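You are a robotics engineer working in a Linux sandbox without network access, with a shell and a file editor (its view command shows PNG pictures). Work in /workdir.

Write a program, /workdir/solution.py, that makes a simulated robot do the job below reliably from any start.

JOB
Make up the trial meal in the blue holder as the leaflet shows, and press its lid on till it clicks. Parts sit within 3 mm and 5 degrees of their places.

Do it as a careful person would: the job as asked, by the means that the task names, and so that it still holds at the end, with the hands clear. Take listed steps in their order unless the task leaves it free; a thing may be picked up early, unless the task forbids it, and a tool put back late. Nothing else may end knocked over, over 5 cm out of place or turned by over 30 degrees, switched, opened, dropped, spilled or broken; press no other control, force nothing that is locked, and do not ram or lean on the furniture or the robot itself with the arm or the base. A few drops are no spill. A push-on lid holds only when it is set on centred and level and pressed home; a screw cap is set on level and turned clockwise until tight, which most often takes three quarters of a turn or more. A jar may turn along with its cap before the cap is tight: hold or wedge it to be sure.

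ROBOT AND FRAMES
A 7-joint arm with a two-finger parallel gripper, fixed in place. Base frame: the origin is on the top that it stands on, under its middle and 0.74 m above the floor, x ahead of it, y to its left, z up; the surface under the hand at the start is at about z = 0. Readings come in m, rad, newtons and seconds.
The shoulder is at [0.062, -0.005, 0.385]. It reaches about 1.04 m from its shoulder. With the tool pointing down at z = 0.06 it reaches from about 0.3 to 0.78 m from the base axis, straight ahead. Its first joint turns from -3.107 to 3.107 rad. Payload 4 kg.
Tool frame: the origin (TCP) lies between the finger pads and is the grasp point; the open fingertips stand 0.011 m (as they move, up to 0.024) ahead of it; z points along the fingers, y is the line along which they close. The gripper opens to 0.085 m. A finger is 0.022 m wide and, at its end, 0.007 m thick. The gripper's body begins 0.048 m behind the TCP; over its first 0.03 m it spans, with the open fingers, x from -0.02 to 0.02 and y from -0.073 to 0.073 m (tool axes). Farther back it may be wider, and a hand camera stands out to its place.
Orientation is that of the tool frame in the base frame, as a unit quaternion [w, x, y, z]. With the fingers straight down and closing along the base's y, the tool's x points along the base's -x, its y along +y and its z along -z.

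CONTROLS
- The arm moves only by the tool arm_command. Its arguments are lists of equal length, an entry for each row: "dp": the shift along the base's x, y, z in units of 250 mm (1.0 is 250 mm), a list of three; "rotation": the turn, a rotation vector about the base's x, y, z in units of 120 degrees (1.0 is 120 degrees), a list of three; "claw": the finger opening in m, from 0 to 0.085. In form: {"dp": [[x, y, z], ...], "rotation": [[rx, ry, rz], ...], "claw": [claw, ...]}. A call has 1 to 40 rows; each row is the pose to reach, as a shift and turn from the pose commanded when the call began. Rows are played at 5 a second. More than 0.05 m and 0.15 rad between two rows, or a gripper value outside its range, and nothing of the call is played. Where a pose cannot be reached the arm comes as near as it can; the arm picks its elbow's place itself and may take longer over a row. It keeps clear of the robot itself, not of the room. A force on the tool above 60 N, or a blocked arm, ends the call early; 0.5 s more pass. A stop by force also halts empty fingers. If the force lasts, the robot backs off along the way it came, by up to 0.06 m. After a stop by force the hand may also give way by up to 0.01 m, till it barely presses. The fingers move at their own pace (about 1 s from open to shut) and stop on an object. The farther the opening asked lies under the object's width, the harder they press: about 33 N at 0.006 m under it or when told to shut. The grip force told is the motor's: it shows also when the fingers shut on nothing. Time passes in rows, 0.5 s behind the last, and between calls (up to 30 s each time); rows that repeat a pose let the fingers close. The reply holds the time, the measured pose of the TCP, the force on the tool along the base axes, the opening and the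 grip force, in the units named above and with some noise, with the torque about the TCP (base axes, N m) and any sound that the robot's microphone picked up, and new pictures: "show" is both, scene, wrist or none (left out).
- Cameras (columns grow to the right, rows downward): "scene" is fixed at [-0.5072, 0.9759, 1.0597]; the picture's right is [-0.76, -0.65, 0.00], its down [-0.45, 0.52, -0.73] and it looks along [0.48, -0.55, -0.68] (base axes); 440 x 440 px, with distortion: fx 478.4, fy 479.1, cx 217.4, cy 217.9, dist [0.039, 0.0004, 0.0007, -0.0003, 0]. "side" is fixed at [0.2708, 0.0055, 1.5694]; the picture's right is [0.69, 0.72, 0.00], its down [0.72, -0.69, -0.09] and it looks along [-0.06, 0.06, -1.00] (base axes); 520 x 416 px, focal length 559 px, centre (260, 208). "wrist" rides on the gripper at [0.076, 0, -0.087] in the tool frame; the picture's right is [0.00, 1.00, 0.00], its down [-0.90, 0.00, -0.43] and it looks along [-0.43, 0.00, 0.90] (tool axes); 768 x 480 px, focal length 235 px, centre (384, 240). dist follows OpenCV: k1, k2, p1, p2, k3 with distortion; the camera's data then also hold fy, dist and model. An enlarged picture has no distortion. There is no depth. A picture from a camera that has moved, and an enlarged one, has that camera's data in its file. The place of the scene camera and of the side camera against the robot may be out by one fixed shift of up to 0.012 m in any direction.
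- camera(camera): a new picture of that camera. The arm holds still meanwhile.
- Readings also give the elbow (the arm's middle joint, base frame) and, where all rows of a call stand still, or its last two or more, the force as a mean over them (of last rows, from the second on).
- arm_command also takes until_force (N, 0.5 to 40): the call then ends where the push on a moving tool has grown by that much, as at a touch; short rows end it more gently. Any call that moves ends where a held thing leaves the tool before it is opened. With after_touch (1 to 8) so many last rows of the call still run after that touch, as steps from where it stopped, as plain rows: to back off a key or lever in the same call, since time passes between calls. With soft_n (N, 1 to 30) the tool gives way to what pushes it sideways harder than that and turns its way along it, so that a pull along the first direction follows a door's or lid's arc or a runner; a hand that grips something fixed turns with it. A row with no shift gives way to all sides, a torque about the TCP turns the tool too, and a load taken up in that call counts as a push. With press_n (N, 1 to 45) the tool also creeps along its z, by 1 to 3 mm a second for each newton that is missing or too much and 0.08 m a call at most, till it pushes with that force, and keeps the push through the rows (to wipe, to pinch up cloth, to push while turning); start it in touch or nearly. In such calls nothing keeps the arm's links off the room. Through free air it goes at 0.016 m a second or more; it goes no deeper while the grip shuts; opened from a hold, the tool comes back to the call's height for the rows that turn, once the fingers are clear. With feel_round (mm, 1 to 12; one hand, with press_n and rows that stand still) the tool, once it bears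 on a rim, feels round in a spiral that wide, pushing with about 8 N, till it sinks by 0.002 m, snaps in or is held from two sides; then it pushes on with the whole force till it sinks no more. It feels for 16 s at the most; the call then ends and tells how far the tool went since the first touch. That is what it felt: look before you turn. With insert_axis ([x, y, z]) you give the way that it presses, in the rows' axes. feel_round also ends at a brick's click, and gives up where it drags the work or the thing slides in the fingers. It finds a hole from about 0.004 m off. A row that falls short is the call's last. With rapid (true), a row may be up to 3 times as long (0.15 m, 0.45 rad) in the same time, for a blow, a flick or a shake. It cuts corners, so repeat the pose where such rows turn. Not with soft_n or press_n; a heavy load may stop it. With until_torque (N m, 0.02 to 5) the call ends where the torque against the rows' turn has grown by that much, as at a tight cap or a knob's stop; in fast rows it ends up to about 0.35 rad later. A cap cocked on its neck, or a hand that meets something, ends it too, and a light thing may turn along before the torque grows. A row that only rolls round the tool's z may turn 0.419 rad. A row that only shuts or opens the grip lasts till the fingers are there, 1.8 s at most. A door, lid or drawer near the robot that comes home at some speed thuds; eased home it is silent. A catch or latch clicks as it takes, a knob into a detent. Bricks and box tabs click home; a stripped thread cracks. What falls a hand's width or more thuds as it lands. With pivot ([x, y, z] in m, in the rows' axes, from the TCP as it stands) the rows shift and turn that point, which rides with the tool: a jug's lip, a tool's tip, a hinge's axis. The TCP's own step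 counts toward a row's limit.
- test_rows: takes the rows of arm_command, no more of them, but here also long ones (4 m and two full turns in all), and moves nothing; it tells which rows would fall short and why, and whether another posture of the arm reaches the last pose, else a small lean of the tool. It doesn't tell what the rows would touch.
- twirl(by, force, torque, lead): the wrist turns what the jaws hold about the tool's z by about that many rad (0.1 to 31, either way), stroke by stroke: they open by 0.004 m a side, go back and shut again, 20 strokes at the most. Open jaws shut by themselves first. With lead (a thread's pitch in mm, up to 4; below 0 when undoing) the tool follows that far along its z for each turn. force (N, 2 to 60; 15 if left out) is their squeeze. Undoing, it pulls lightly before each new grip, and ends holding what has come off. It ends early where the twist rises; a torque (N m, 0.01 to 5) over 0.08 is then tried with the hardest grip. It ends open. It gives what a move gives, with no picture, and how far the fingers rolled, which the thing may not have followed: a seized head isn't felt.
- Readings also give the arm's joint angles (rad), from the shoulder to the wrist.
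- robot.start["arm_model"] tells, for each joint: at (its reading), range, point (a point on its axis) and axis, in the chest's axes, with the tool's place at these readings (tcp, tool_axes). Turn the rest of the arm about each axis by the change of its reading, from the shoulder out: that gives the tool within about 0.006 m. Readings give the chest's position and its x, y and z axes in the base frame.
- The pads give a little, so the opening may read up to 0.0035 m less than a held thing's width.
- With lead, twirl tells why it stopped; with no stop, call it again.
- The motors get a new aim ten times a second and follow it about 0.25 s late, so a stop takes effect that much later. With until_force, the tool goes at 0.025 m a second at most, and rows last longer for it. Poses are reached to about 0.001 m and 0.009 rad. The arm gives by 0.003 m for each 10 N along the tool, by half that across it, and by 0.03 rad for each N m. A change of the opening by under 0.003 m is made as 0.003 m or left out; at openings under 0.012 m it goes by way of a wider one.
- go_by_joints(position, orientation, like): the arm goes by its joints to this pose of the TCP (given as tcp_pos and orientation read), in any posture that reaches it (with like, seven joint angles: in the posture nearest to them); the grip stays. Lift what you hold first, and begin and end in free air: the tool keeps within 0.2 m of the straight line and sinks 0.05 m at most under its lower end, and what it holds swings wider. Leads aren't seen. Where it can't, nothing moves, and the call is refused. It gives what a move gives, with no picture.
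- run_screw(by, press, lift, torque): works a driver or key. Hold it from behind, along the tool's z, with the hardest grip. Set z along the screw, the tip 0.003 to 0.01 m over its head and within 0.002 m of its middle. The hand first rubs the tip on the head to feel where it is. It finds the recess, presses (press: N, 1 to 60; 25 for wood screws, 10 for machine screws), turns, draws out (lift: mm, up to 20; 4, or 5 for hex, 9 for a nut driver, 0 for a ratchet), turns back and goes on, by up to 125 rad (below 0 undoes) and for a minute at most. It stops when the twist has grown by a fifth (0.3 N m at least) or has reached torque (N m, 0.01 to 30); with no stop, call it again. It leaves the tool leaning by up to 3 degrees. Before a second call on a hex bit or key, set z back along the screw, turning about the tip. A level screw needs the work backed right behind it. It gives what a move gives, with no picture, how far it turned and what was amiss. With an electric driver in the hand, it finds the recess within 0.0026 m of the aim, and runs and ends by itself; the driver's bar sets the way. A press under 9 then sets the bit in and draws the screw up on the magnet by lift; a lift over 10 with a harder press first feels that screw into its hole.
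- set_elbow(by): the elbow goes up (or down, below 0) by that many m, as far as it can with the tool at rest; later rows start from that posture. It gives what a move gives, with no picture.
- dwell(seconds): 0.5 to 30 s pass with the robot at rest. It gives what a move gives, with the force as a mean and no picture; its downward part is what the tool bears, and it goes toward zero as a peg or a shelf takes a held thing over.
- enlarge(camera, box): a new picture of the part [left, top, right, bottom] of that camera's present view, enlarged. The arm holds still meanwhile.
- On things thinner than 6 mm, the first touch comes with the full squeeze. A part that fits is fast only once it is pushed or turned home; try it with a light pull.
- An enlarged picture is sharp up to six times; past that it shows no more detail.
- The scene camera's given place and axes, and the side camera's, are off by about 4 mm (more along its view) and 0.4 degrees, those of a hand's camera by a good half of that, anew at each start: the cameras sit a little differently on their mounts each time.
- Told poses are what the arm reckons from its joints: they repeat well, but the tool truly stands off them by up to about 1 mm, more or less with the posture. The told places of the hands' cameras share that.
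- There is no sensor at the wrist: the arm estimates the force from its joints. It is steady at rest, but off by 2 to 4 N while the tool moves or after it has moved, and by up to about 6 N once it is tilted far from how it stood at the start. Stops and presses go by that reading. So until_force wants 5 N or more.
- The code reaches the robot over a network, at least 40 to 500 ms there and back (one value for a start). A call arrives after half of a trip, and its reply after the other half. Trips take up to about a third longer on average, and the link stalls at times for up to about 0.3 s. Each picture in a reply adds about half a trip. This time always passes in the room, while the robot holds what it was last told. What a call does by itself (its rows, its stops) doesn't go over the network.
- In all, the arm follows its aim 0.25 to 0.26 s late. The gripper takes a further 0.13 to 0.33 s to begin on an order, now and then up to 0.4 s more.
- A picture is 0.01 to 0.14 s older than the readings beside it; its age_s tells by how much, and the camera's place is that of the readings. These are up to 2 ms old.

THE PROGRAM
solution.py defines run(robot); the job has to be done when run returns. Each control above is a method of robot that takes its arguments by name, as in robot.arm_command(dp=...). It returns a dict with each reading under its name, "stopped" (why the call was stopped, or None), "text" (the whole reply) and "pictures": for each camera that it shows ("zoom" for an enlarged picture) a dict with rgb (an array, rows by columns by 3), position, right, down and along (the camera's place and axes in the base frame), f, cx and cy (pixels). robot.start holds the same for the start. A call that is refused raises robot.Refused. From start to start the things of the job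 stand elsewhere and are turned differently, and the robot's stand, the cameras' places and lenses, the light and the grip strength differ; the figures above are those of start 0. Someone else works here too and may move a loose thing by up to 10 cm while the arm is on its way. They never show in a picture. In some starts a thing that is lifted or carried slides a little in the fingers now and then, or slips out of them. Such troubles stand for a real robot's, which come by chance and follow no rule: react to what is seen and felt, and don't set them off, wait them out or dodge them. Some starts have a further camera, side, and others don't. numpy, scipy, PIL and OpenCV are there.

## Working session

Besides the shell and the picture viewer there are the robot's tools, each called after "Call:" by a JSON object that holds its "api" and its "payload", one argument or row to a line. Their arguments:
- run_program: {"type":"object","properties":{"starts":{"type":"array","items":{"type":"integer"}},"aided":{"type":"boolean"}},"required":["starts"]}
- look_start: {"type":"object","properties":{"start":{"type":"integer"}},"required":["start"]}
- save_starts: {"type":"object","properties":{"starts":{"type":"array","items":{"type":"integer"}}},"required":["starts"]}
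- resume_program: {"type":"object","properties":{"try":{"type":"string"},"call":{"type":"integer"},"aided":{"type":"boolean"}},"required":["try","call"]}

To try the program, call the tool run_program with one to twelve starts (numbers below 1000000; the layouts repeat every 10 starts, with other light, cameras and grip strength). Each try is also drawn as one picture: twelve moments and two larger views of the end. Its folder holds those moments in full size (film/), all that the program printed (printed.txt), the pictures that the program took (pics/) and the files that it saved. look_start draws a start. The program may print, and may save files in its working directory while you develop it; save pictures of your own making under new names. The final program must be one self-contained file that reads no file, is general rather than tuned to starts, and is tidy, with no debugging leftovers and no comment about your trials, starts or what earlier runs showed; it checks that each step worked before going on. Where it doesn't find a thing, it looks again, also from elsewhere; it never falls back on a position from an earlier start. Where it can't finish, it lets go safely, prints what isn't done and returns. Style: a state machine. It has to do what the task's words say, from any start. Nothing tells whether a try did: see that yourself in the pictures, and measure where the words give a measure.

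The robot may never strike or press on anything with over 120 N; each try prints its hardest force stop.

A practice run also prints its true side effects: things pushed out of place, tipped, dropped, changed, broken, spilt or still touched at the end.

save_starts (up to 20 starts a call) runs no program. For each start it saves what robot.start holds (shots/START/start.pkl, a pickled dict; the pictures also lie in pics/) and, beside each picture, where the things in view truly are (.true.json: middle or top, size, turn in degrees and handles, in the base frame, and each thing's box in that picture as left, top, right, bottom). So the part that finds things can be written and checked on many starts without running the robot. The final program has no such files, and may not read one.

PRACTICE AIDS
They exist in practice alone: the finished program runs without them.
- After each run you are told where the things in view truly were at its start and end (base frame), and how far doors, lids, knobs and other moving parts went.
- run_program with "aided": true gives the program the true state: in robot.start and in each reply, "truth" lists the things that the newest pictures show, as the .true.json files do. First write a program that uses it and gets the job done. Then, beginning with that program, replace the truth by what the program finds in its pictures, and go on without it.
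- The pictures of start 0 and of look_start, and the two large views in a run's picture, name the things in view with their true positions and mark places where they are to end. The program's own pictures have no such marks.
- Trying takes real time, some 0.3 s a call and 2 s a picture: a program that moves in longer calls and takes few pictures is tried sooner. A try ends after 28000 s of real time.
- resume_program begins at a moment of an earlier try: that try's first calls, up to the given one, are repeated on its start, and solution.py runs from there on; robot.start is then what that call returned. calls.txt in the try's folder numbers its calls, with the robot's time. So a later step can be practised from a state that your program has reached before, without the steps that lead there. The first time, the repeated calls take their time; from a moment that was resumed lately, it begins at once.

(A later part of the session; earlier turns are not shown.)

```bash
cd /workdir; cat src/6_plan.py
```

```text
# -------------------------------------------------------------------------------------- plans

HEADINGS = np.radians(np.arange(0, 360, 15))
LEANS = np.radians([0, 4, 8, 12, 16, 20, 25, -6, -12, -18, -24])
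FEW_LEANS = np.radians([0, 12, -12, 25, -24])
ALL_LEANS = np.r_[LEANS, np.radians([32, -32, 40, -40, 48, -48])]   # for want of anything better
SHIFTS = (0, 0.003, -0.003, 0.005, -0.005)      # how far off the pads' middle a piece may be taken
DROPS = np.r_[np.arange(0.0005, 0.016, 0.001), np.arange(0.017, 0.04, 0.003)]
MOST_LEAN = 0.72    # of the hand, to set upright what it has taken askew
LET_GO = 0.0035     # how much wider than a piece the fingers open to let it go
PUSH_COST = 11.0    # what speaks against putting a piece down beside its slot and pushing it there
# Ways to push, as opening, tool point, heading against the push, and lean: with the pad of one
# open finger, or with the edge of the shut fingers.
PUSHERS = ([(width, (0, side * width / 2, tip(width)), -side * np.pi / 2, lean)
            for lean in FEW_LEANS for width in (OPEN, 0.070) for side in (1, -1)]
           + [(0.0, (side * 0.011, 0, tip(0.0)), (side < 0) * np.pi, lean)
              for lean in FEW_LEANS for side in (1, -1) if side * lean <= 0])
# How far beside and above a ball's middle the shut fingertips are when they touch it.
BALL_TOUCHES = ((0.0196, 0.007), (0.0174, 0.010), (0.0154, 0.0115), (0.0135, 0.0122))
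DOUBTFUL = 0.027    # a piece that scored less may not be there


@dataclass
class Load:
    """What the hand holds."""
    body: np.ndarray    # its points in its own axes
    foot: np.ndarray    # the origin of these, in tool axes
    yaw: float = 0.0    # against the hand's heading
    lean: float = 0.0   # of the hand, at which it is level

    @classmethod
    def taken(cls, body, place, pose):
        return cls(body, (place[:3] - pose[:3]) @ hand_axes(pose), place[3] - pose[3], pose[4])

    def slid(self, by):
        return replace(self, foot=self.foot + [by, 0, 0])

    def leaning(self, lean):
        """The same, to be put down with the hand at another lean."""
        body = (self.points() - self.foot) @ hand_axes([0, 0, 0, 0, lean]).T
        return Load(body, self.foot, 0.0, lean)

    def points(self):
        """Its points in tool axes."""
        return self.body @ turn(self.yaw).T @ hand_axes([0, 0, 0, 0, self.lean]) + self.foot

    def balls(self):
        points = self.points()
        if len(points) < 16:
            points = np.concatenate([a + np.outer([0, 0.25, 0.5, 0.75], b - a)
                                     for a, b in zip(points, np.roll(points, 1, 0))])
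        return np.pad(points[::len(points) // 49 + 1], ((0, 0), (0, 1)))

    def pose_for(self, place):
        """The hand's pose at which it stands level at this place."""
        return poses_with(self.foot, place[:3], [place[3] - self.yaw], [self.lean])[0]


def camera_pixels(poses, points):
    """Where the points show in the hand camera's whole picture at these poses."""
    ahead = ((points - poses[..., None, :3]) @ hand_axes(poses) - CAMERA_AT) @ CAMERA_AXES.T
    return CAMERA_SIZE / 2 + CAMERA_FOCAL * ahead[..., :2] / ahead[..., 2:].clip(1e-3)


def strain(poses):
    """What speaks against poses for the arm's sake."""
    return (0.6 * np.abs(polar(poses)[..., 3]) + 2 * ~reachable(poses, 0.1)
            + 2 * posture(poses)[..., 4] ** 2)


def awkward(lean, shift):
    """What speaks against taking a piece with the hand leaning, or off the middle of the pads."""
    return 4 * abs(lean) + 800 * abs(shift)


def righting(piece, grasps):
    """The leans at which a piece taken at these poses is most upright, and the tilts left then."""
    x, _, z = np.moveaxis(piece.axes[:, 2] @ hand_axes(grasps), -1, 0)
    leans = np.arctan2(-x, -z).clip(-MOST_LEAN, MOST_LEAN)
    return leans, np.arccos((-x * np.sin(leans) - z * np.cos(leans)).clip(-1, 1))


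@dataclass
class Scene:
    """What is known of the table, and the poses that can be chosen on it."""
    holder: np.ndarray = None
    leaflet: np.ndarray = None
    tray: np.ndarray = None
    lid: np.ndarray = None
    table: Plan = None
    mats: list = field(default_factory=list)
    loose: list = field(default_factory=list)       # pieces on the table
    inside: list = field(default_factory=list)      # pieces in the seated tray
    used: list = field(default_factory=list)        # the latest spots chosen on the table

    def solids(self, but=None):
        solids = ROBOT + self.mats + [piece.solid() for piece in self.loose + self.inside
                                      if piece is not but and piece.score > DOUBTFUL]
        for place, solids_of in ((self.holder, holder_solids), (self.leaflet, leaflet_solids),
                                 (self.tray, tray_solids), (self.lid, lid_solids)):
            if place is not None and place is not but:
                solids = solids + solids_of(place)
        return solids

    def near(self, point, but=None):
        return [solid for solid in self.solids(but)
                if solid.distance(point + np.outer([0, 0.15], UP)).min() < 0.15]

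    def blinds(self):
        """What hides parts of the table from above."""
        foot = rings((0.07, 0.1), (0.07, 0.3), count=8) + SHOULDER * [1, 1, 0]
        return [STAND, foot, leaflet_face(self.leaflet, 0.006)]

    def in_holder(self, piece):
        return (np.abs(local(piece.foot, self.holder)[:2]) < HOLDER[:, :2].max(0) - 0.005).all()

    def filling(self, food):
        """Each slot of a food, with the piece in the tray that belongs there or None."""
        frame = np.r_[(self.tray[:3] + raised(self.holder, HOLDER_FLOOR)[:3]) / 2, self.tray[3]]
        slots = put(np.c_[food.slots, [TRAY_FLOOR] * len(food.slots)], frame)
        pieces = [piece for piece in self.inside if piece.food is food]
        costs = [apart(slots, piece.foot).clip(0, 0.005) + 1e-5 * np.arange(len(slots))
                 for piece in pieces]
        pairs = zip(*linear_sum_assignment(np.reshape(costs, (-1, len(slots)))))
        owners = {k: pieces[i] for i, k in pairs}
        return [(slot, owners.get(k)) for k, slot in enumerate(slots)]

    def out_of_place(self, piece):
        """How far a piece in the tray lies from the nearest slot for its food."""
        return apart(piece.food.slots, local(piece.foot, self.tray)).min()

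    def has_room(self, piece, feet, overlap):
        """Whether a piece would be clear of all else on these feet, but for so much overlap."""
        radius, half = piece.food.radius, piece.food.height / 2
        ends = {side * (half - overlap) * np.hypot(*piece.axes[:2, 2]) for side in (1, -1)}
        girth = rings(*[(radius - overlap, end) for end in ends], count=16) @ piece.axes.T
        points = np.reshape(feet, (-1, 1, 3)) + girth + UP * half
        return all(solid.distance(points).min() > 0 for solid in self.near(piece.foot, piece))

    def lies_flat(self, piece):
        """Whether a piece in the tray stands upright on its floor."""
        return not np.any(piece.tilt) and piece.foot[2] < self.tray[2] + TRAY_FLOOR + 0.002

    def free_spot(self, radius):
        """A bare place on the table, in easy reach and not used of late, for so large a thing."""
        plan = self.table
        room = cv2.distanceTransform(plain_table(plan).astype(np.uint8), cv2.DIST_L2, 5) * plan.cell
        spots = plan.points[::4, ::4][room[::4, ::4] > radius + 0.005] * [1, 1, 0]
        spots = spots[(np.abs(apart(spots, SHOULDER) - 0.46) < 0.13)
                      & (apart(spots, self.holder) > 0.13)]
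        if len(spots) == 0:
            raise Trouble("there is no free spot on the table")
        gaps = np.min([solid.distance(spots + UP * 0.008) for solid in self.solids()]
                      + [apart(spots, used) for used in self.used], axis=0)
        cost = apart(spots, self.holder) - 20 * gaps.clip(None, radius + 0.035)
        self.used = self.used[-2:] + [spots[cost.argmin()]]
        return self.used[-1]

    def viewpoints(self, points, eye, now, balls):
        """Poses that have the points in the camera's sight, those with it nearest to eye first."""
        shifts = np.r_[[0 * UP], rings((0.03, 0), (0.07, 0), (0.13, 0), count=8)]
        eyes = eye + shifts + np.multiply.outer([0, 0.04, 0.09, 0.16], UP)[:, None]
        poses = poses_with(CAMERA_AT, eyes, HEADINGS[::2], LEANS)
        poses = poses[reachable(poses, 0.08)]
        pixels = camera_pixels(poses, points)
        poses = poses[((pixels > 6) & (pixels < (CAMERA_SIZE[0] - 6, FINGER_ROW))).all((1, 2))]
        eyes = poses[:, :3] + hand_axes(poses) @ CAMERA_AT
        rolls = polar(poses)[:, 3]
        cost = (30 * np.linalg.norm((eyes - eye) * [1, 1, 0.5], axis=1) + np.abs(poses[:, 4])
                + 0.4 * np.abs(rolls) + 0.3 * np.abs(rolls - polar(now)[3])
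                + 2 * (0.25 - posture(poses)[:, 1]).clip(0))
        solids, screens = self.solids(), ROBOT + leaflet_solids(self.leaflet)[:1]
        for k in np.argsort(cost)[:400]:
            sight = np.linspace(points.mean(0), eyes[k], 12)[2:]
            if min(screen.distance(sight).min() for screen in screens) > 0.012 \
                    and clearance(poses[k], balls, solids) > 0.015:
                yield poses[k]

    def release(self, piece, load, spot, drops=DROPS):
        """The best pose at which to let a piece go over a spot, and what speaks against it."""
        feet = spot + np.outer(drops - load.body[:, 2].min(), UP)
        poses = poses_with(load.foot, feet, self.holder[3] + HEADINGS, [load.lean])
        lowest, poses = poses[:, 2].min(), poses[liftable(poses, 0.04)]
        if len(poses) == 0:
            return None, np.inf
        room = clearance(poses, hand_balls(2 * piece.food.radius + LET_GO), self.near(spot, piece))
        cost = (piece.food.bounce * (poses[:, 2] - lowest) + strain(poses)
                + 300 * (0.003 - room).clip(0) + np.where(room > 0, 0, np.inf))
        return poses[cost.argmin()], cost.min()

    def push(self, piece, slot):
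        """How to push a piece to its slot: poses to begin, end and leave at, opening; or None."""
        food, gap = piece.food, slot - piece.foot
        solids, best, least = self.near(piece.foot, piece), None, 600 * apart(slot, piece.foot) + 2
        for swerve in np.radians([0, 3, -3, 7, -7, 13, -13, 22, -22, 33, -33]):
            bearing = np.arctan2(gap[1], gap[0]) + swerve
            ahead, aside = turn(bearing).T[:2]
            way, miss = np.linspace(0, gap @ ahead, 6)[:, None] * ahead, 1000 * abs(gap @ aside)
            if miss > least or not self.has_room(piece, piece.foot + way[1:], 0.004):
                continue
            way[0] = -0.002 * ahead
            flank = piece.foot - food.radius * ahead + UP * food.height
            pads = np.array([flank + shift * aside - UP * bite
                             for shift in (0, 0.003, -0.003) for bite in food.bites])
            for width, point, heading, lean in PUSHERS:
                paths = poses_with(point, pads, [bearing + heading], [lean])
                paths = paths[:, None] + np.pad(way, ((0, 0), (0, 2)))
                if miss + abs(lean) > least or not liftable(paths, 0.045).all():
                    continue
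                room = clearance(paths, hand_balls(width), solids).min(1)
                cost = (miss + abs(lean) + 0.1 * strain(paths).max(1) + 0.05 * np.arange(len(pads))
                        + 100 * (0.002 - room).clip(0) + np.where(room > 0, 0, np.inf))
                if cost.min() < least:
                    first, last = paths[cost.argmin(), [0, -1]]
                    away = last - np.r_[0.0015 * ahead, 0, 0]
                    best, least = (first, last, away, width), cost.min()
        return best

    def touch_up(self, piece, slot, on_top=True):
        """The same for the tips of the shut fingers, which need no room beside the piece.

        They drag it by its top, under which a ball rolls half as far, or push a ball high up.
        """
        gap = (slot - piece.foot) * [1, 1, 0]
        bearing, start = np.arctan2(gap[1], gap[0]), 0 * gap
        if on_top:
            gap *= 1 + (piece.food is MEATBALL)
            poses = [poses_with((FINGERTIPS[0] * np.sign(lean), 0, tip(0.0) - 0.0013), piece.top,
                                HEADINGS, [lean]) for lean in LEANS]
        else:
            start = -0.0017 * turn(bearing)[:, 0]
            headings = bearing + np.radians([0, 15, -15, 30, -30])
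            poses = [poses_with((0, side * beside, tip(0.0) + above), piece.middle,
                                headings + side * np.pi / 2, LEANS)
                     for side in (1, -1) for beside, above in BALL_TOUCHES]
        paths = np.concatenate(poses)[:, None] + np.pad([start, gap], ((0, 0), (0, 2)))
        paths = paths[liftable(paths, 0.045).all(1)]
        if len(paths) == 0 or not self.has_room(piece, np.linspace(piece.foot, slot, 5)[1:], 0.005):
            return None
        room = clearance(paths, hand_balls(0.0), self.near(piece.foot, piece)).min(1)
        cost = (3 * np.abs(paths[:, 0, 4]) + np.abs(np.cos(paths[:, 0, 3] - bearing)) * start.any()
                + 0.2 * strain(paths).max(1) + 100 * paths[:, 0, 2] * start.any()
                + 300 * (0.002 - room).clip(0))
        first, last = paths[cost.argmin()]
        return (first, last, last, 0.0) if room[cost.argmin()] > -0.0015 else None

    def shove(self, piece, slot):
        """The best of the ways to shift a piece to its slot, or None."""
        if not self.lies_flat(piece):
            return self.touch_up(piece, slot)
        if piece.food is MEATBALL:
            return (self.push(piece, slot) or self.touch_up(piece, slot, on_top=False)
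                    or self.touch_up(piece, slot))
        if apart(piece.foot, slot) < 0.008:
            return self.touch_up(piece, slot) or self.push(piece, slot)
        return self.push(piece, slot) or self.touch_up(piece, slot)

    def staging(self, piece, now):
        """The nearest spot to which a piece can be shoved for the fingers to get round it."""
        scene = replace(self, inside=[other for other in self.inside if other is not piece])
        offsets = rings(*[(distance, 0) for distance in np.arange(0.005, 0.04, 0.005)], count=12)
        spots = [spot for spot in put(offsets, np.r_[piece.foot, self.tray[3]])
                 if self.has_room(piece, spot, 0.003) and self.shove(piece, spot)]
        return next((spot for spot in spots
                     if scene.grasp(replace(piece, foot=spot), now, FEW_LEANS)),
                    spots[len(spots) // 2] if spots else None)

    def landing(self, piece, slot):
        """Where to let a piece go: over its slot, or beside it if it can be pushed from there."""
        food = piece.food
        scene = replace(self, inside=[other for other in self.inside if other is not piece])
        tips = UP * (food.height - food.bites[-1])
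        loads = [(Load.taken(food.body, np.zeros(4), grasp), awkward(grasp[4], shift))
                 for shift in SHIFTS
                 for grasp in poses_with((shift, 0, tip(2 * food.radius)), tips, [0], FEW_LEANS)]

        def against(spot, drops):
            return min(scene.release(piece, load, spot, drops)[1] + own for load, own in loads)

        best, least = slot, against(slot, DROPS)
        for offset, quarter in itertools.product(np.arange(0.008, 0.027, 0.003), range(4)):
            spot = put((offset, 0, 0), np.r_[slot, self.tray[3] + quarter * np.pi / 2])
            if PUSH_COST < least and scene.has_room(Piece(food, spot), spot, 0.0025):
                cost = PUSH_COST + 100 * offset + against(spot, DROPS[:4])
                if cost < least and scene.push(Piece(food, spot), slot):
                    best, least = spot, cost
        return best

    def grasp(self, piece, now, leans, spot=None):
        """The best way to take a piece, to let it go over the spot: pose, its width, opening.

        The more often a piece has been in the way, the closer the fingers may pass other things.
        """
        food, best, least = piece.food, None, np.inf
        needed = -0.0015 * min(piece.attempts, 3) * (piece in self.inside)
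        solids, axis = self.near(piece.foot, piece), piece.axes[:, 2]
        headings = self.holder[3] + HEADINGS
        along = np.abs(np.sin(headings) * axis[0] - np.cos(headings) * axis[1])
        # The pads come to its round side, or to the faces of one that lies on that.
        sides = ((2 * food.radius, headings[along < 0.22], food.height / 2, abs(axis[2])),
                 (food.height, headings[along > 0.96], food.radius - 0.002, 1.0))
        for side, shift, lean, bite in itertools.product(sides, SHIFTS, leans, food.bites):
            width, headings, top, steep = side
            own = awkward(lean, shift) + 400 * (food.bites[0] - bite)
            tips = piece.middle + UP * (steep * (top - bite) - (1 - steep) * 0.003)
            if own > least or len(headings) == 0:
                continue
            grasps = poses_with((shift, 0, tip(width)), tips, headings, [lean])
            grasps = grasps[liftable(grasps, 0.06)]
            if len(grasps) == 0:
                continue
            if spot is not None:
                load = Load.taken(food.body, np.r_[piece.foot, 0], grasps[0])
                own += min(self.release(piece, load, spot)[1], 200)
            own += (strain(grasps) + 0.3 * np.abs(polar(grasps)[:, 3] - polar(now)[3])
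                    + 10 * righting(piece, grasps)[1])
            above = clearance(raised(grasps, 0.055), hand_balls(width + 0.016), solids)
            for play in (0.016, 0.007):
                room = clearance(grasps, np.r_[hand_balls(width), hand_balls(width + play)], solids)
                room = np.minimum(room, above)
                cost = (own + 2 * (play < 0.01) + 200 * (0.005 - room).clip(0)
                        + np.where(room > needed, 9000 * (-room).clip(0), np.inf))
                if cost.min() < least:
                    best, least = (grasps[cost.argmin()], width, width + play), cost.min()
        return best

    def grasp_flat(self, flat, place, goals):
        """The best pose at which to take the tray or the lid, for one of the goals, or None."""
        solids, balls = self.solids(place), hand_balls(flat.width + 0.02)
        best, least = None, np.inf
        for (*point, heading), lean, goal in itertools.product(flat.grips, LEANS, goals):
            grasp = poses_with((0, 0, tip(flat.width)), put(point, place),
                               [place[3] + heading], [lean])[0]
            poses = np.array([grasp, Load.taken(flat.body, place, grasp).pose_for(goal)])
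            cost = 2 * strain(poses).sum() + 4 * abs(lean)
            if cost < least and liftable(poses, 0.06).all() \
                    and clearance(np.r_[poses, raised(poses, 0.055)], balls, solids).min() > 0:
                best, least = grasp, cost
        return best
```

```bash
cd /workdir; cat src/1_head.py src/2_things.py src/5_motion.py; cat dev/stress1.py; cat dev/hooks.py
```

```text
"""Make up the trial meal in the blue holder and press its lid on.

All lengths are in metres.  A pose of the hand is [x, y, z, heading, lean]: the heading points
from the fingers to the hand camera, and a positive lean tips the wrist that way.  A flat thing
has a place [x, y, z, yaw]; the tray's own axes are u (to the right, facing the leaflet) and v
(towards the leaflet).
"""
import itertools
from collections import Counter
from contextlib import suppress
from dataclasses import dataclass, field, replace
from functools import lru_cache

import cv2
import numpy as np
from scipy import ndimage
from scipy.optimize import linear_sum_assignment
from scipy.spatial.transform import Rotation

UP = np.array([0.0, 0.0, 1.0])


# ---------------------------------------------------------------------------------- geometry

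def wrap(angle):
    return (angle + np.pi) % (2 * np.pi) - np.pi


def turn(angle):
    return Rotation.from_rotvec(angle * UP).as_matrix()


def put(points, place):
    """Points given in a thing's own axes, in the base frame."""
    return np.asarray(points) @ turn(place[3]).T + place[:3]


def local(points, place):
    """Points given in the base frame, in a thing's own axes."""
    return (np.asarray(points) - place[:3]) @ turn(place[3])


def raised(poses, by):
    """Poses or places, so much higher."""
    return poses + np.multiply.outer(by, np.eye(np.shape(poses)[-1])[2])


def corners(*layers):
    """Corners of level rectangles, each given as (half length, half width, height)."""
    return np.array([(i * a, j * b, z) for a, b, z in layers
                     for i, j in ((-1, -1), (1, -1), (1, 1), (-1, 1))])


def rings(*layers, count=32):
    """Points on level circles, each given as (radius, height)."""
    angles = np.arange(count) * 2 * np.pi / count
    return np.array([(r * np.cos(a), r * np.sin(a), z) for r, z in layers for a in angles])


def around(centre, half):
    """Corners of a flat box round a point."""
    return corners((half, half, -0.012), (half, half, 0.012)) + centre


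def apart(a, b):
    """Distance as seen from above."""
    return np.linalg.norm(np.asarray(a)[..., :2] - np.asarray(b)[..., :2], axis=-1)


class Solid:
    """An obstacle: a box, blown up sideways by a radius and then all round by a skin."""

    def __init__(self, centre, half, axes=np.eye(3), radius=0.0, skin=0.0):
        self.centre, self.half, self.axes = np.array(centre), half, axes
        self.radius, self.skin = radius, skin
        self.top = centre[2] + np.abs(axes[2]) @ half + skin + radius * (axes[2, 2] < 1)

    @classmethod
    def block(cls, place, u, v, top, margin=0.0):
        """The block that spans the ranges u and v of a thing's axes, up to a height in it."""
        half = (np.ptp(u) / 2, np.ptp(v) / 2, top + margin)
        return cls(put((np.mean(u), np.mean(v), 0), place), half, turn(place[3]), margin)

    def distance(self, points):
        x, y, z = np.moveaxis(np.abs((points - self.centre) @ self.axes) - self.half, -1, 0)
        flat = np.hypot(x.clip(0), y.clip(0)) + np.maximum(x, y).clip(None, 0) - self.radius
        return np.hypot(flat.clip(0), z.clip(0)) + np.maximum(flat, z).clip(None, 0) - self.skin


# ------------------------------------------------------------------------ the things of the job

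HOLDER = corners((0.118, 0.074, 0.0), (0.118, 0.074, 0.0207))
HOLDER_FLOOR, HOLDER_TOP = 0.008, 0.023
TRAY = corners((0.101, 0.057, 0.0), (0.107, 0.063, 0.0365), (0.107, 0.063, 0.038))
TRAY_FLOOR, TRAY_RIM, DIVIDER_TOP = 0.004, 0.038, 0.0205
TRAY_INSIDE = (0.099, 0.055)
DIVIDERS = [((0.001, 0.005), (-0.055, 0.055)), ((0.057, 0.061), (-0.055, 0.055)),
            ((-0.099, 0.001), (-0.017, -0.013))]
LID = corners((0.1105, 0.0665, 0.0), (0.1105, 0.0665, 0.008))
LID_RIM = corners((0.1098, 0.0658, 0.004))      # the middle of the band that its skirt shows as
LID_HANDLE, LID_PLATE, LID_TOP = (0.045, 0.011), 0.009, 0.025
LID_SEAT = 0.031            # height of a closed lid's lower edge over the tray's foot
LEAFLET_WIDTH, LEAFLET_LENGTH, LEAFLET_LEAN = 0.42, 0.30, np.radians(30)
WORK_AREA = (0.64, 0.48)    # how far from the holder, along u and v, parts are looked for
MAT_TOP = 0.01


@dataclass(eq=False)
class Flat:
    """The tray or the lid, as the camera sees it and the fingers take it."""
    name: str
    body: np.ndarray
    signal: str         # the picture signal in which its edges show
    rough: float        # how unevenly they do
    width: float        # of the part that the fingers shut on
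    grips: list         # points of that part for the fingertips, each with a heading


FLAT_TRAY = Flat("tray", TRAY, "dark", 0.0005, 0.004,       # taken by a divider
                 [(0.003, 0.003, 0.009, side * np.pi / 2) for side in (1, -1)])
FLAT_LID = Flat("lid", LID_RIM, "line", 0.0008, 0.022,      # taken by its handle
                [(0.007, 0, 0.0125, 0), (-0.007, 0, 0.0125, np.pi)])


@dataclass(eq=False)
class Food:
    name: str
    signal: str         # the picture signal in which it stands out
    body: np.ndarray    # points on its surface, about the middle of its foot
    squeeze: float      # how much less than its width to ask for: it holds, and leaves no dent
    bites: tuple        # how far under its top the fingertips may take it, the surest first
    bounce: float       # how much a fall speaks against a way to put it down, for each metre
    slots: list         # its places (u, v) in the tray, in an order that leaves the fingers room

    @property
    def on_black(self):
        """The signal in which it stands out from the tray."""
        return "light" if self.signal == "grain" else self.signal

    @property
    def radius(self):
        return self.body[:, 0].max()

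    @property
    def height(self):
        return self.body[:, 2].max()


SPHERE = rings(*[(0.015 * np.sin(a), 0.015 - 0.015 * np.cos(a))
                 for a in np.linspace(0, np.pi, 13)], count=24)
PELLET = rings((0.015, 0.0), (0.014, 0.0175), (0.0125, 0.019))
DISC = rings((0.0235, 0.0), (0.0235, 0.022), (0.022, 0.024))
LUMP = rings((0.013, 0.0), (0.0155, 0.003), (0.0155, 0.019), (0.013, 0.022))
MEATBALL = Food("meatball", "red", SPHERE, 0.0052, (0.020, 0.017, 0.014), 2000,
                [(-0.0823, 0.004), (-0.0823, 0.038), (-0.0157, 0.038),
                 (-0.049, 0.038), (-0.049, 0.004), (-0.0157, 0.004)])
GRAVY = Food("gravy pellet", "red", PELLET, 0.0054, (0.010, 0.0085, 0.007), 900,
             [(-0.0823, -0.036), (-0.0157, -0.036), (-0.049, -0.036)])
RICE = Food("rice portion", "grain", DISC, 0.0044, (0.011, 0.009, 0.007), 900,
            [(0.031, -0.0272), (0.031, 0.0272)])
PEAS = Food("pea portion", "green", LUMP, 0.0023, (0.011, 0.0095, 0.008), 900,
            [(0.080, -0.0363), (0.080, 0.0363), (0.080, 0.0)])
RECIPE = (MEATBALL, GRAVY, RICE, PEAS)      # in the leaflet's order


@dataclass(eq=False)
class Piece:
    """One portion of food where it was last seen; a tilt turns it about its middle."""
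    food: Food
    foot: np.ndarray
    score: float = 1.0          # how plainly it showed
    tilt: tuple = (0.0, 0.0)    # rotation vector about the base's x and y
    sure: bool = False          # whether a close look has told what it is
    attempts: int = 0           # how often it has been shoved, or could not be taken

    @property
    def middle(self):
        return self.foot + UP * self.food.height / 2

    @property
    def axes(self):
        return Rotation.from_rotvec([*self.tilt, 0]).as_matrix()

    @property
    def body(self):
        return (self.food.body - UP * self.food.height / 2) @ self.axes.T + self.middle

    @property
    def top(self):
        body = self.body
        return np.r_[body[body[:, 2] > body[:, 2].max() - 0.002, :2].mean(0), body[:, 2].max()]

    def may_be(self, food):
        return self.food is food or self.food.signal == food.signal and not self.sure

    def solid(self):
        radius, half = self.food.radius, self.food.height / 2
        if self.food is MEATBALL:
            return Solid(self.foot, (0, 0, half), skin=radius + 0.0015)
        return Solid(self.middle, (0, 0, half), self.axes, radius, 0.0015)


def walls(place, inside, outside, top, margin):
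    (a, b), (c, d) = inside, outside
    spans = [((-c, -a), (-d, d)), ((a, c), (-d, d)), ((-c, c), (-d, -b)), ((-c, c), (b, d))]
    return [Solid.block(place, u, v, top, margin) for u, v in spans]


def holder_solids(place):
    return walls(place, (0.103, 0.059), HOLDER[:, :2].max(0), HOLDER_TOP, 0.002)


def tray_solids(place):
    return (walls(place, TRAY_INSIDE, TRAY[:, :2].max(0), TRAY_RIM, 0.002)
            + [Solid.block(place, u, v, DIVIDER_TOP, 0.002) for u, v in DIVIDERS]
            + [Solid(place[:3], (*TRAY_INSIDE, TRAY_FLOOR + 0.001), turn(place[3]))])


def lid_solids(place):
    return [Solid(place[:3], (*LID[:, :2].max(0), LID_PLATE + 0.001), turn(place[3]), 0.002),
            Solid(place[:3], (*LID_HANDLE, LID_TOP + 0.002), turn(place[3]), 0.003)]


def leaflet_solids(place):
    axes = turn(place[3]) @ Rotation.from_rotvec([-LEAFLET_LEAN, 0, 0]).as_matrix()
    side = LEAFLET_WIDTH / 2
    board = Solid(place[:3] + axes @ [0, 0.003, LEAFLET_LENGTH / 2],
                  (side, 0.003, LEAFLET_LENGTH / 2 + 0.012), axes, 0.012)
    return [board, Solid.block(place, (-side, side), (0.0, 0.17), 0.006, 0.005)]


# ------------------------------------------------------------------------------------- motion

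SHOULDER = np.array([0.06, 0.0, 0.385])
UPPER_ARM, FOREARM, HAND_LENGTH = 0.4208, 0.3143, 0.3095
OPEN = 0.085
STAND = corners((0.11, 0.17, 0.07), (0.11, 0.17, 0.10)) + [0.01, 0.04, 0]
ROBOT = [Solid((0.01, 0.04, 0.085), (0.11, 0.17, 0.021), radius=0.006),     # plate of the stand
         Solid((0.01, 0.0, 0.0), (0, 0, 0.07), radius=0.115),               # its pedestal
         Solid((0.06, 0.0, 0.2), (0, 0, 0.25), radius=0.07),                # the arm's foot
         Solid((-0.045, 0.175, 0.5), (0, 0, 0.4), radius=0.045)]            # the mast


class Trouble(Exception):
    """A step did not go as it should."""


def tip(width):
    """How far the fingertips stand ahead of the TCP at this opening."""
    return np.sqrt(0.05715 ** 2 - (width / 2 - 0.006) ** 2) - 0.03315


def hand_balls(width):
    """Balls (x, y, z, radius) in tool axes that stand for the hand at this opening."""
    pad, end = width / 2, tip(width)
    finger = [(x, pad + y, end - z, 0.0) for x in np.linspace(-0.011, 0.011, 7)
              for y, z in ((0, 0), (0.0065, 0), (0.0132, 0.010), (0.0132, 0.020))]
    side = finger + [(0, pad + 0.008, end - 0.028, 0.012), (0, pad + 0.020, end - 0.046, 0.016),
                     (0, pad / 2 + 0.036, -0.052, 0.020), (0, 0.050, -0.076, 0.022),
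                     (0, 0.018, -0.068, 0.022), (0.045, 0.022, -0.157, 0.038)]
    middle = [(0, 0, -0.112, 0.042), (-0.030, 0, -0.102, 0.030), (0.082, 0, -0.092, 0.021),
              (0.066, 0, -0.120, 0.028), (0, 0, -0.17, 0.05), (0, 0, -0.23, 0.05),
              (0, 0, -0.30, 0.058)]
    return np.array(side + [(x, -y, z, r) for x, y, z, r in side] + middle)


def hand_axes(poses):
    """The tool's axes, as columns, at these poses."""
    heading, lean = np.asarray(poses)[..., 3], np.asarray(poses)[..., 4]
    ch, sh, cl, sl = np.cos(heading), np.sin(heading), np.cos(lean), np.sin(lean)
    rows = ((ch * cl, sh, -ch * sl), (sh * cl, -ch, -sh * sl), (-sl, 0 * sl, -cl))
    return np.stack([np.stack(row, -1) for row in rows], -2)


def polar(poses):
    """Poses as bearing and distance from the arm's axis, height, roll against the bearing, lean."""
    x, y, z, heading, lean = np.moveaxis(np.asarray(poses), -1, 0)
    bearing = np.arctan2(y, x - SHOULDER[0])
    return np.stack([bearing, np.hypot(y, x - SHOULDER[0]), z, wrap(heading - bearing), lean], -1)


def unpolar(states):
    bearing, distance, z, roll, lean = np.moveaxis(np.asarray(states), -1, 0)
    return np.stack([SHOULDER[0] + distance * np.cos(bearing), distance * np.sin(bearing), z,
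                     bearing + roll, lean], -1)


def poses_with(tool_point, targets, headings, leans):
    """All poses, for the given headings and leans, that bring a tool point to a target."""
    targets = np.reshape(targets, (-1, 3))
    which, heading, lean = (a.ravel() for a in np.meshgrid(range(len(targets)), headings, leans))
    poses = np.c_[targets[which], heading, lean]
    poses[:, :3] -= hand_axes(poses) @ tool_point
    return poses


def posture(poses):
    """Joint angles for these poses with the elbow upright (rough, where the wrist is straight)."""
    axes = hand_axes(poses)
    x, y, z = np.moveaxis(poses[..., :3] - HAND_LENGTH * axes[..., 2] - SHOULDER, -1, 0)
    bearing, span = np.arctan2(y, x), np.sqrt(x * x + y * y + z * z)
    elbow = np.arccos(((span ** 2 - UPPER_ARM ** 2 - FOREARM ** 2)
                       / (2 * UPPER_ARM * FOREARM)).clip(-1, 1))
    shoulder = np.arccos(z / span) - np.arctan2(FOREARM * np.sin(elbow),
                                                UPPER_ARM + FOREARM * np.cos(elbow))

    def turned(a, b, angle):
        cos, sin = np.cos(angle)[..., None], np.sin(angle)[..., None]
        return cos * a + sin * b, cos * b - sin * a

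    # The tool's axes as seen from each link in turn.
    outward, aside = turned(axes[..., 0, :], axes[..., 1, :], bearing)
    along, across = turned(axes[..., 2, :], outward, shoulder + elbow)
    twist = np.arctan(aside[..., 2] * across[..., 2] / (across[..., 2] ** 2 + 0.01))
    across, aside = turned(across, aside, twist)
    wrist = np.arctan2(across[..., 2], along[..., 2])
    roll = np.arctan2(aside[..., 0], -aside[..., 1])
    return np.stack([bearing, shoulder, 0 * bearing, elbow, -twist, wrist, roll], -1)


def reachable(poses, spare=0.0, most_roll=2.8):
    """Whether the arm gets to these poses, with so many radians to spare at its joints."""
    _, _, _, elbow, _, wrist, roll = np.moveaxis(posture(poses), -1, 0)
    return ((elbow > 0.22 + 2 * spare) & (elbow < 2.51 - spare) & (np.abs(wrist) < 2.0 - spare)
            & (np.abs(roll) < most_roll - spare) & (np.abs(polar(poses)[..., 3]) < 2.8 - spare))


def liftable(poses, by):
    """Whether the arm gets to these poses, and straight up from them by so much."""
    return reachable(poses, 0.015) & reachable(raised(poses, by), 0.015)


def clearance(poses, balls, solids):
    """Least distance of the balls, riding with the tool, from the table and the solids."""
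    points = poses[..., None, :3] + balls[:, :3] @ np.swapaxes(hand_axes(poses), -1, -2)
    gaps = points[..., 2] - balls[:, 3]
    lowest = gaps.reshape(-1, len(balls)).min(0, initial=np.inf)
    for solid in solids:
        low = lowest < solid.top + 0.02
        gaps[..., low] = np.minimum(gaps[..., low],
                                    solid.distance(points[..., low, :]) - balls[low, 3])
    return gaps.min(-1)


def rows_through(stations, step=0.036):
    """Poses a row apart along polar stations, with a gentle start and stop."""
    stations = np.array(stations)
< truncated 31 characters >is=0)
    sweep = legs[:, 0] * np.maximum(stations[1:, 1], stations[:-1, 1])
    shifts = np.linalg.norm([sweep, legs[:, 1], legs[:, 2]], axis=0) / step
    turns = np.maximum(np.hypot(legs[:, 0] + legs[:, 3], legs[:, 4]), np.abs(legs[:, 0])) / 0.125
    marks = np.r_[0, np.cumsum(np.maximum(shifts, turns) + 1e-6)]
    count = np.arange(1, np.ceil(marks[-1]) + 3)
    pace = np.minimum(np.minimum(count, count[::-1]) / 3 + 0.1, 1).cumsum()
    return unpolar(np.array([np.interp(pace / pace[-1] * marks[-1], marks, column)
                             for column in stations.T]).T)


def route(start, goal, balls, solids):
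    """Rows of the shortest way found from start to goal that keeps the balls off the solids."""
    a, b = polar(start), polar(goal)
    needed = min(0.004, clearance(np.array([start, goal]), balls, solids).min() - 0.001)
    ways = [[a, b]] + [[a, a + swing, b + swing, b]
                       for swing in np.outer([-0.25, -0.12, 0.12, 0.25], np.eye(5)[0])]
    for distance, rise in itertools.product((None, 0.3, 0.38, 0.48), (0, 0.05, 0.12, 0.22, 0.32)):
        def via(state, roll=None):
            return np.array([state[0], distance or state[1], max(state[2], min(a[2], b[2]) + rise),
                             state[3] if roll is None else roll, state[4]])

        ways += [[a, via(a), b], [a, via(b), b], [a, via((a + b) / 2), b], [a, via(a), via(b), b],
                 [a, via(a, b[3]), b], [a, via(b, a[3]), b], [a, via(a), via(b, a[3]), via(b), b],
                 [a, via(a), via(a, b[3]), via(b), b]]
    for way in sorted(ways, key=lambda way: len(rows_through(way, 0.02))
                      + 60 * max(state[2] for state in way) + len(way)):
        rows = rows_through(way, 0.015)
        if (reachable(rows, most_roll=3.0) | ~reachable(start)).all() \
                and clearance(rows, balls, solids).min() >= needed:
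            return rows_through(way)
    return None


class Arm:
    """Plays poses as rows, and keeps track of the pose that is commanded."""

    def __init__(self, robot):
        self.robot, self.claw, self.reading = robot, OPEN, robot.start
        self.clicked = False    # whether a click has been heard since this was cleared
        self.take_measured()

    def take_measured(self):
        self.at, self.axes = self.tcp, rotation_of(self.reading)

    @property
    def tcp(self):
        return np.array(self.reading["tcp_pos"])

    @property
    def pose(self):
        heading = np.arctan2(self.axes[0, 1], -self.axes[1, 1])
        return np.r_[self.at, heading, np.arcsin(-self.axes[2, 0])]

    @property
    def measured(self):
        return np.r_[self.tcp, self.pose[3:]]

    @property
    def opening(self):
        return self.reading["gripper_width"]

    @property
    def holds(self):
        return self.reading["grip_force"] > 1.0 and self.opening > 0.002

    def play(self, poses, **options):
        """Play the poses; returns why the robot stopped early, or None."""
        poses = np.array(poses)
        while len(poses):
            axes = hand_axes(poses[:40])
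            turns = Rotation.from_matrix(axes @ self.axes.T).as_rotvec()
            count = np.r_[np.linalg.norm(turns, axis=1) > 2.8, True].argmax()
            self.reading = self.robot.arm_command(
                dp=((poses[:count, :3] - self.at) / 0.25).tolist(),
                rotation=(turns[:count] / np.radians(120)).tolist(),
                claw=[float(self.claw)] * count, **options)
            self.at, self.axes, poses = poses[count - 1, :3], axes[count - 1], poses[count:]
            heard = str(self.reading.get("heard"))
            self.clicked |= "snap" in heard or "click" in heard
            if self.reading["stopped"] or "out of reach" in self.reading["text"]:
                self.take_measured()
                return self.reading["stopped"] or "out of reach"
        return None

    def follow(self, rows, exact=False):
        """Play rows through free air, and make sure that the hand has got to the last."""
        goal = rows[-1]
        for _ in range(3):
            stopped = self.play(list(rows) + [goal])
            if stopped:
                raise Trouble(stopped)
            turned = Rotation.from_matrix(rotation_of(self.reading) @ self.axes.T).magnitude()
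            miss = max(np.linalg.norm(self.tcp - self.at), turned / 15)
            if miss < (0.0006 if exact else 0.002):
                return
            self.play([goal])
            self.take_measured()
            rows = self.line(goal)
        if miss > 0.003:
            raise Trouble("the hand does not get to its pose")

    def line(self, goal, step=0.02):
        return rows_through([polar(self.pose), polar(goal)], step)

    def rise(self, by):
        self.follow(self.line(raised(self.pose, by)))

    def touch(self, goal, force=6.0, step=0.005):
        """Go to the goal slowly; returns whether the hand met something on the way."""
        start = self.pose
        count = int(np.linalg.norm(goal[:3] - start[:3]) / step) + 1
        change = np.r_[goal[:3] - start[:3], wrap(goal[3:] - start[3:])]
        stopped = self.play([start + change * k / count for k in range(1, count + 1)],
                            until_force=force)
        if stopped and "left the tool" in stopped:
            raise Trouble(stopped)
        return bool(stopped)

    def grip(self, width):
        """Drive the fingers to this opening; returns the one at which they come to rest."""
        self.claw = width
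        for _ in range(3):
            stopped = self.play([self.pose] * 3)
            if not stopped and (self.holds or abs(self.opening - width) < 0.002):
                break
        return self.opening

    def straighten(self, pose):
        """Go to a pose close by, and get there with the elbow upright and the wrist untwisted."""
        quaternion = np.roll(Rotation.from_matrix(hand_axes(pose)).as_quat(), 1)
        try:
            self.reading = self.robot.go_by_joints(position=pose[:3].tolist(),
                                                   orientation=quaternion.tolist(),
                                                   like=posture(pose).tolist())
        except self.robot.Refused:
            return
        self.take_measured()



# stress: drop pieces over the tray
import zlib
_cf = Job.carry_food
_ST = dict(rng=None, n=0)
def _slip(j):
    arm, c, rng = j.arm, j.scene, _ST['rng']
    target = put((rng.uniform(-0.1, 0.1), rng.uniform(-0.055, 0.055), 0), c.tray)
    rel, cost = c.release(j.piece, j.load, j.spot)
    foot = rel[:3] + hand_axes(rel) @ j.load.foot
    goal = raised(rel, max(0.012, CARRY_HEIGHT - foot[2]))
    goal[:2] += (target - foot)[:2]
    rows = j.way_to(goal)
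    if rows is None: return False
    if rng.random() < 0.6 and len(rows) > 8:      # let go on the move
        d = rows[-4] - rows[-5]; keep = rows[:-3].copy(); keep[:, :2] += np.linspace(0, 1, len(keep))[:, None] * (rows[-1] - rows[-4])[:2]
        arm.follow(keep[:-4]); j.load = None; arm.claw = 2 * j.piece.food.radius + 0.012
        tail = [keep[-1] + np.r_[d[:2] * k * 0.6, 0, 0, 0] for k in (1, 2)]
        arm.play(list(keep[-4:]) + tail) if False else _late(arm, list(keep[-4:]) + tail)
    else:
        arm.follow(rows); j.load = None; arm.grip(2 * j.piece.food.radius + 0.012)
    j.load = None; arm.take_measured()
    return True
def _late(arm, rows):
    rows = np.array(rows); turns = Rotation.from_matrix(hand_axes(rows) @ arm.axes.T).as_rotvec()
    old = float(_ST['claw'])
    arm.reading = arm.robot.arm_command(dp=((rows[:, :3] - arm.at) / 0.25).tolist(), rotation=(turns / np.radians(120)).tolist(), claw=[old] * 2 + [float(arm.claw)] * (len(rows) - 2))
    arm.take_measured(); arm.grip(arm.claw)
def carry_food(j, spot):
    if _ST['rng'] is None:
        rng = _ST['rng'] = np.random.default_rng(zlib.crc32(j.camera.white.tobytes())); _ST['at'] = sorted(rng.choice([1, 2, 3, 4, 5, 5, 6, 7, 8, 8, 9, 10, 11, 12, 13, 13], NSLIPS, replace=False))
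        log('SLIP PLAN', _ST['at'])
    if _S['state'] == 'place_food' and _ST['at'] and len(j.scene.inside) >= _ST['at'][0]:
        _ST['claw'] = j.arm.claw
        if _slip(j):
            _ST['at'].pop(0)
            raise Trouble('SIMULATED slip')
    return _cf(j, spot)
Job.carry_food = carry_food
NSLIPS = 3


# ======================= development hooks (not part of the final program) =======================
import pickle as _pk, sys as _sys, traceback as _tb, json as _json, os as _os, time as _time
np.set_printoptions(precision=4, suppress=True, linewidth=250)
_LOG = open('log.txt', 'w', buffering=1)
_S = dict(n=0, state='', t=0.0, job=None, truth=None)
def log(*a): print(f"{_S['t']:6.1f}", *a, file=_LOG)
class _Spy:
    def __init__(s, r): s.r = r; s.start = r.start; s.Refused = r.Refused; s.calls = 0
    def __getattr__(s, name):
        f = getattr(s.r, name)
        def call(**kw):
            s.calls += 1
            try: o = f(**kw)
            except s.Refused as e:
                log('REFUSED', name, e); raise
            _S['t'] = o.get('time_s', _S['t'])
            if 'truth' in o: _S['truth'] = o['truth']
            if name in ('arm_command', 'go_by_joints'):
                extra = {k: v for k, v in kw.items() if k not in ('dp', 'rotation', 'claw', 'like', 'position', 'orientation')}
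                log(f'  #{s.calls}', name[:3], len(kw.get('dp', [])), extra or '', o['tcp_pos'], 'w', o['gripper_width'], o['grip_force'], 'F', o['wrist_force'], 'q', np.round(o['joint angles'], 2).tolist(), (o['stopped'] or '')[:70], o.get('heard', ''), 'REACH' if 'out of reach' in o['text'] else '')
            for cam, p in o.get('pictures', {}).items():
                j = _S['job']; c = j.scene; n = f"p{s.calls:04d}_{_S['state']}"
                cv2.imwrite(n + '.png', p['rgb'][..., ::-1], [cv2.IMWRITE_PNG_COMPRESSION, 1])
                _pk.dump(dict(pic={k: v for k, v in p.items() if k != 'rgb'}, truth=o.get('truth'), shift=j.camera.shift, error=j.camera.error.copy(), white=j.camera.white, pose=j.arm.pose, width=j.arm.reading['gripper_width'],
                              food=j.piece.food.name if j.piece else None, foot=j.piece.foot.copy() if j.piece else None, slot=j.slot, spot=j.spot, load=None if j.load is None else (j.load.foot.copy(), j.load.yaw, j.load.lean),
                              holder=c.holder, tray=c.tray, lid=c.lid, leaflet=c.leaflet, t=_S['t']), open(n + '.pkl', 'wb'))
                log(f'  #{s.calls} PIC', n)
            return o
        return call
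def _near(name, p):
    T = [t for t in (_S['truth'] or []) if name in t['name']]
    if not T or p is None: return ''
    t = min(T, key=lambda t: apart(t['centre'], p))
    return f"err {np.round((np.array(p[:2]) - t['centre'][:2]) * 1000, 1)} z {t['foot_top_z'][0]} tilt {t['tilt']} yaw {t['yaw']}"
def _uv(p, slot, c): return np.round(((p - slot) @ turn(c.tray[3]))[:2] * 1000, 1).tolist()
def _wrap(name):
    f = getattr(Job, name)
    def state(self):
        c = self.scene
        _S['state'], _S['job'] = name, self; log('STATE', name, (self.piece.food.name, self.piece.foot) if self.piece else ''); c0 = _time.process_time()
        try: return f(self)
        except Trouble as e:
            log('TROUBLE', name, e); raise
        finally:
            if name in ('begin', 'survey', 'search'):
                log(' holder', c.holder, 'err', self.camera.error, 'leaflet', c.leaflet, 'tray', c.tray, 'lid', c.lid, 'mats', [(m.centre, np.round(m.half, 3)) for m in c.mats])
                for p in c.loose: log('   ', p.food.name, p.foot, round(float(p.score), 3), _near(p.food.name, p.foot))
            if name == 'inspect' and self.seated:
                log(' tray', np.round(local(c.tray[:3], c.holder)[:2] * 1000, 1), round(np.degrees(wrap(c.tray[3] - c.holder[3])), 1), _near('tray', c.tray))
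                log(' inside', len(c.inside), ' '.join(f"{fd.name[0]}{k}{_uv(p.foot, s, c)}{'' if p.score > 0.6 else '?%.2f' % p.score}" for fd in RECIPE for k, (s, p) in enumerate(c.filling(fd)) if p))
            if name == 'fetch_food' and self.piece and self.load is not None:
                log(' piece', self.piece.foot, np.round(self.piece.tilt, 2), _near(self.piece.food.name, self.piece.foot), 'grip', self.arm.opening, self.arm.reading['grip_force'], 'lean', round(np.degrees(self.arm.pose[4])), 'foot', self.load and self.load.foot)
            if _time.process_time() - c0 > 3: log(' cpu', round(_time.process_time() - c0, 1))
    state.__name__ = name
    setattr(Job, name, state)
for _n in 'begin survey search fetch_tray seat_tray inspect examine fetch_food place_food put_aside nudge fetch_lid press_lid check_lid recover finish'.split():
    if hasattr(Job, _n): _wrap(_n)
def _tap(cls, name, show):
    f = getattr(cls, name)
    def g(*a, **k):
        r = f(*a, **k); log('  ', name, show(r, *a)); return r
    setattr(cls, name, g)
_tap(Job, 'slide', lambda r, *a: np.round(r * 1000, 1))
_tap(Job, 'lower_flat', lambda r, *a: round(r * 1000, 1))
_tap(Job, 'carry_food', lambda r, j, spot: f"off {_uv(spot, j.slot, j.scene) if j.slot is not None else spot} drop {1000 * ((r[:3] + hand_axes(r) @ j.load.foot)[2] - spot[2]):.1f} hd {np.degrees(wrap(r[3] - j.scene.holder[3])):.0f} lean {np.degrees(r[4]):.0f}")
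_ff = fit_flat
def fit_flat(views, flat, place, *a):
    r = _ff(views, flat, place, *a)
    if _S['state'] != 'inspect': log('   fit', flat.name, np.round((r[0] - place)[:2] * 1000, 1), round(float(r[1]), 2), _near(flat.name, r[0]))
    return r
_id = identify
def identify(views, piece, *a):
    r = _id(views, piece, *a)
    T = [t for t in (_S['truth'] or []) if any(f.name in t['name'] for f in RECIPE)]
    t = T and min(T, key=lambda t: np.linalg.norm(t['centre'] - r.middle))
    if _S['state'] == 'examine' or np.any(r.tilt) or (t and (r.food.name not in t['name'] or apart(t['centre'], r.middle) > 0.002)):
        log('   identify', len(views), r.food.name, 'z', round(r.middle[2] * 1000), 'tilt', round(np.degrees(np.hypot(*r.tilt))), 'score', round(float(r.score), 2), *(('| truth', t['name'], 'tilt', t['tilt'], 'err', np.round((r.middle - t['centre']) * 1000), 'uv', _uv(np.array(t['centre']), _S['job'].scene.holder[:3], _S['job'].scene) if _S['job'].seated else '') if t else ()))
    return r
_run = run
def run(robot):
    try: _run(_Spy(robot))
    except Exception:
        log(_tb.format_exc()); print(_tb.format_exc()[-900:])


def resumed(robot, meta):
    """A job in the state of an earlier try (for experiments)."""
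    Camera.__init__ = lambda self, start: None
    j = Job(robot); c = j.scene; _S['job'] = j
    j.camera.shift, j.camera.error, j.camera.white = (np.array(meta[k]) for k in ('shift', 'error', 'white'))
    j.camera.white = j.camera.white.astype(np.float32)
    c.holder, c.tray, c.lid, c.leaflet = (None if meta[k] is None else np.array(meta[k]) for k in ('holder', 'tray', 'lid', 'leaflet'))
    j.seated = True; j.arm.claw = meta['width']
    return j
```

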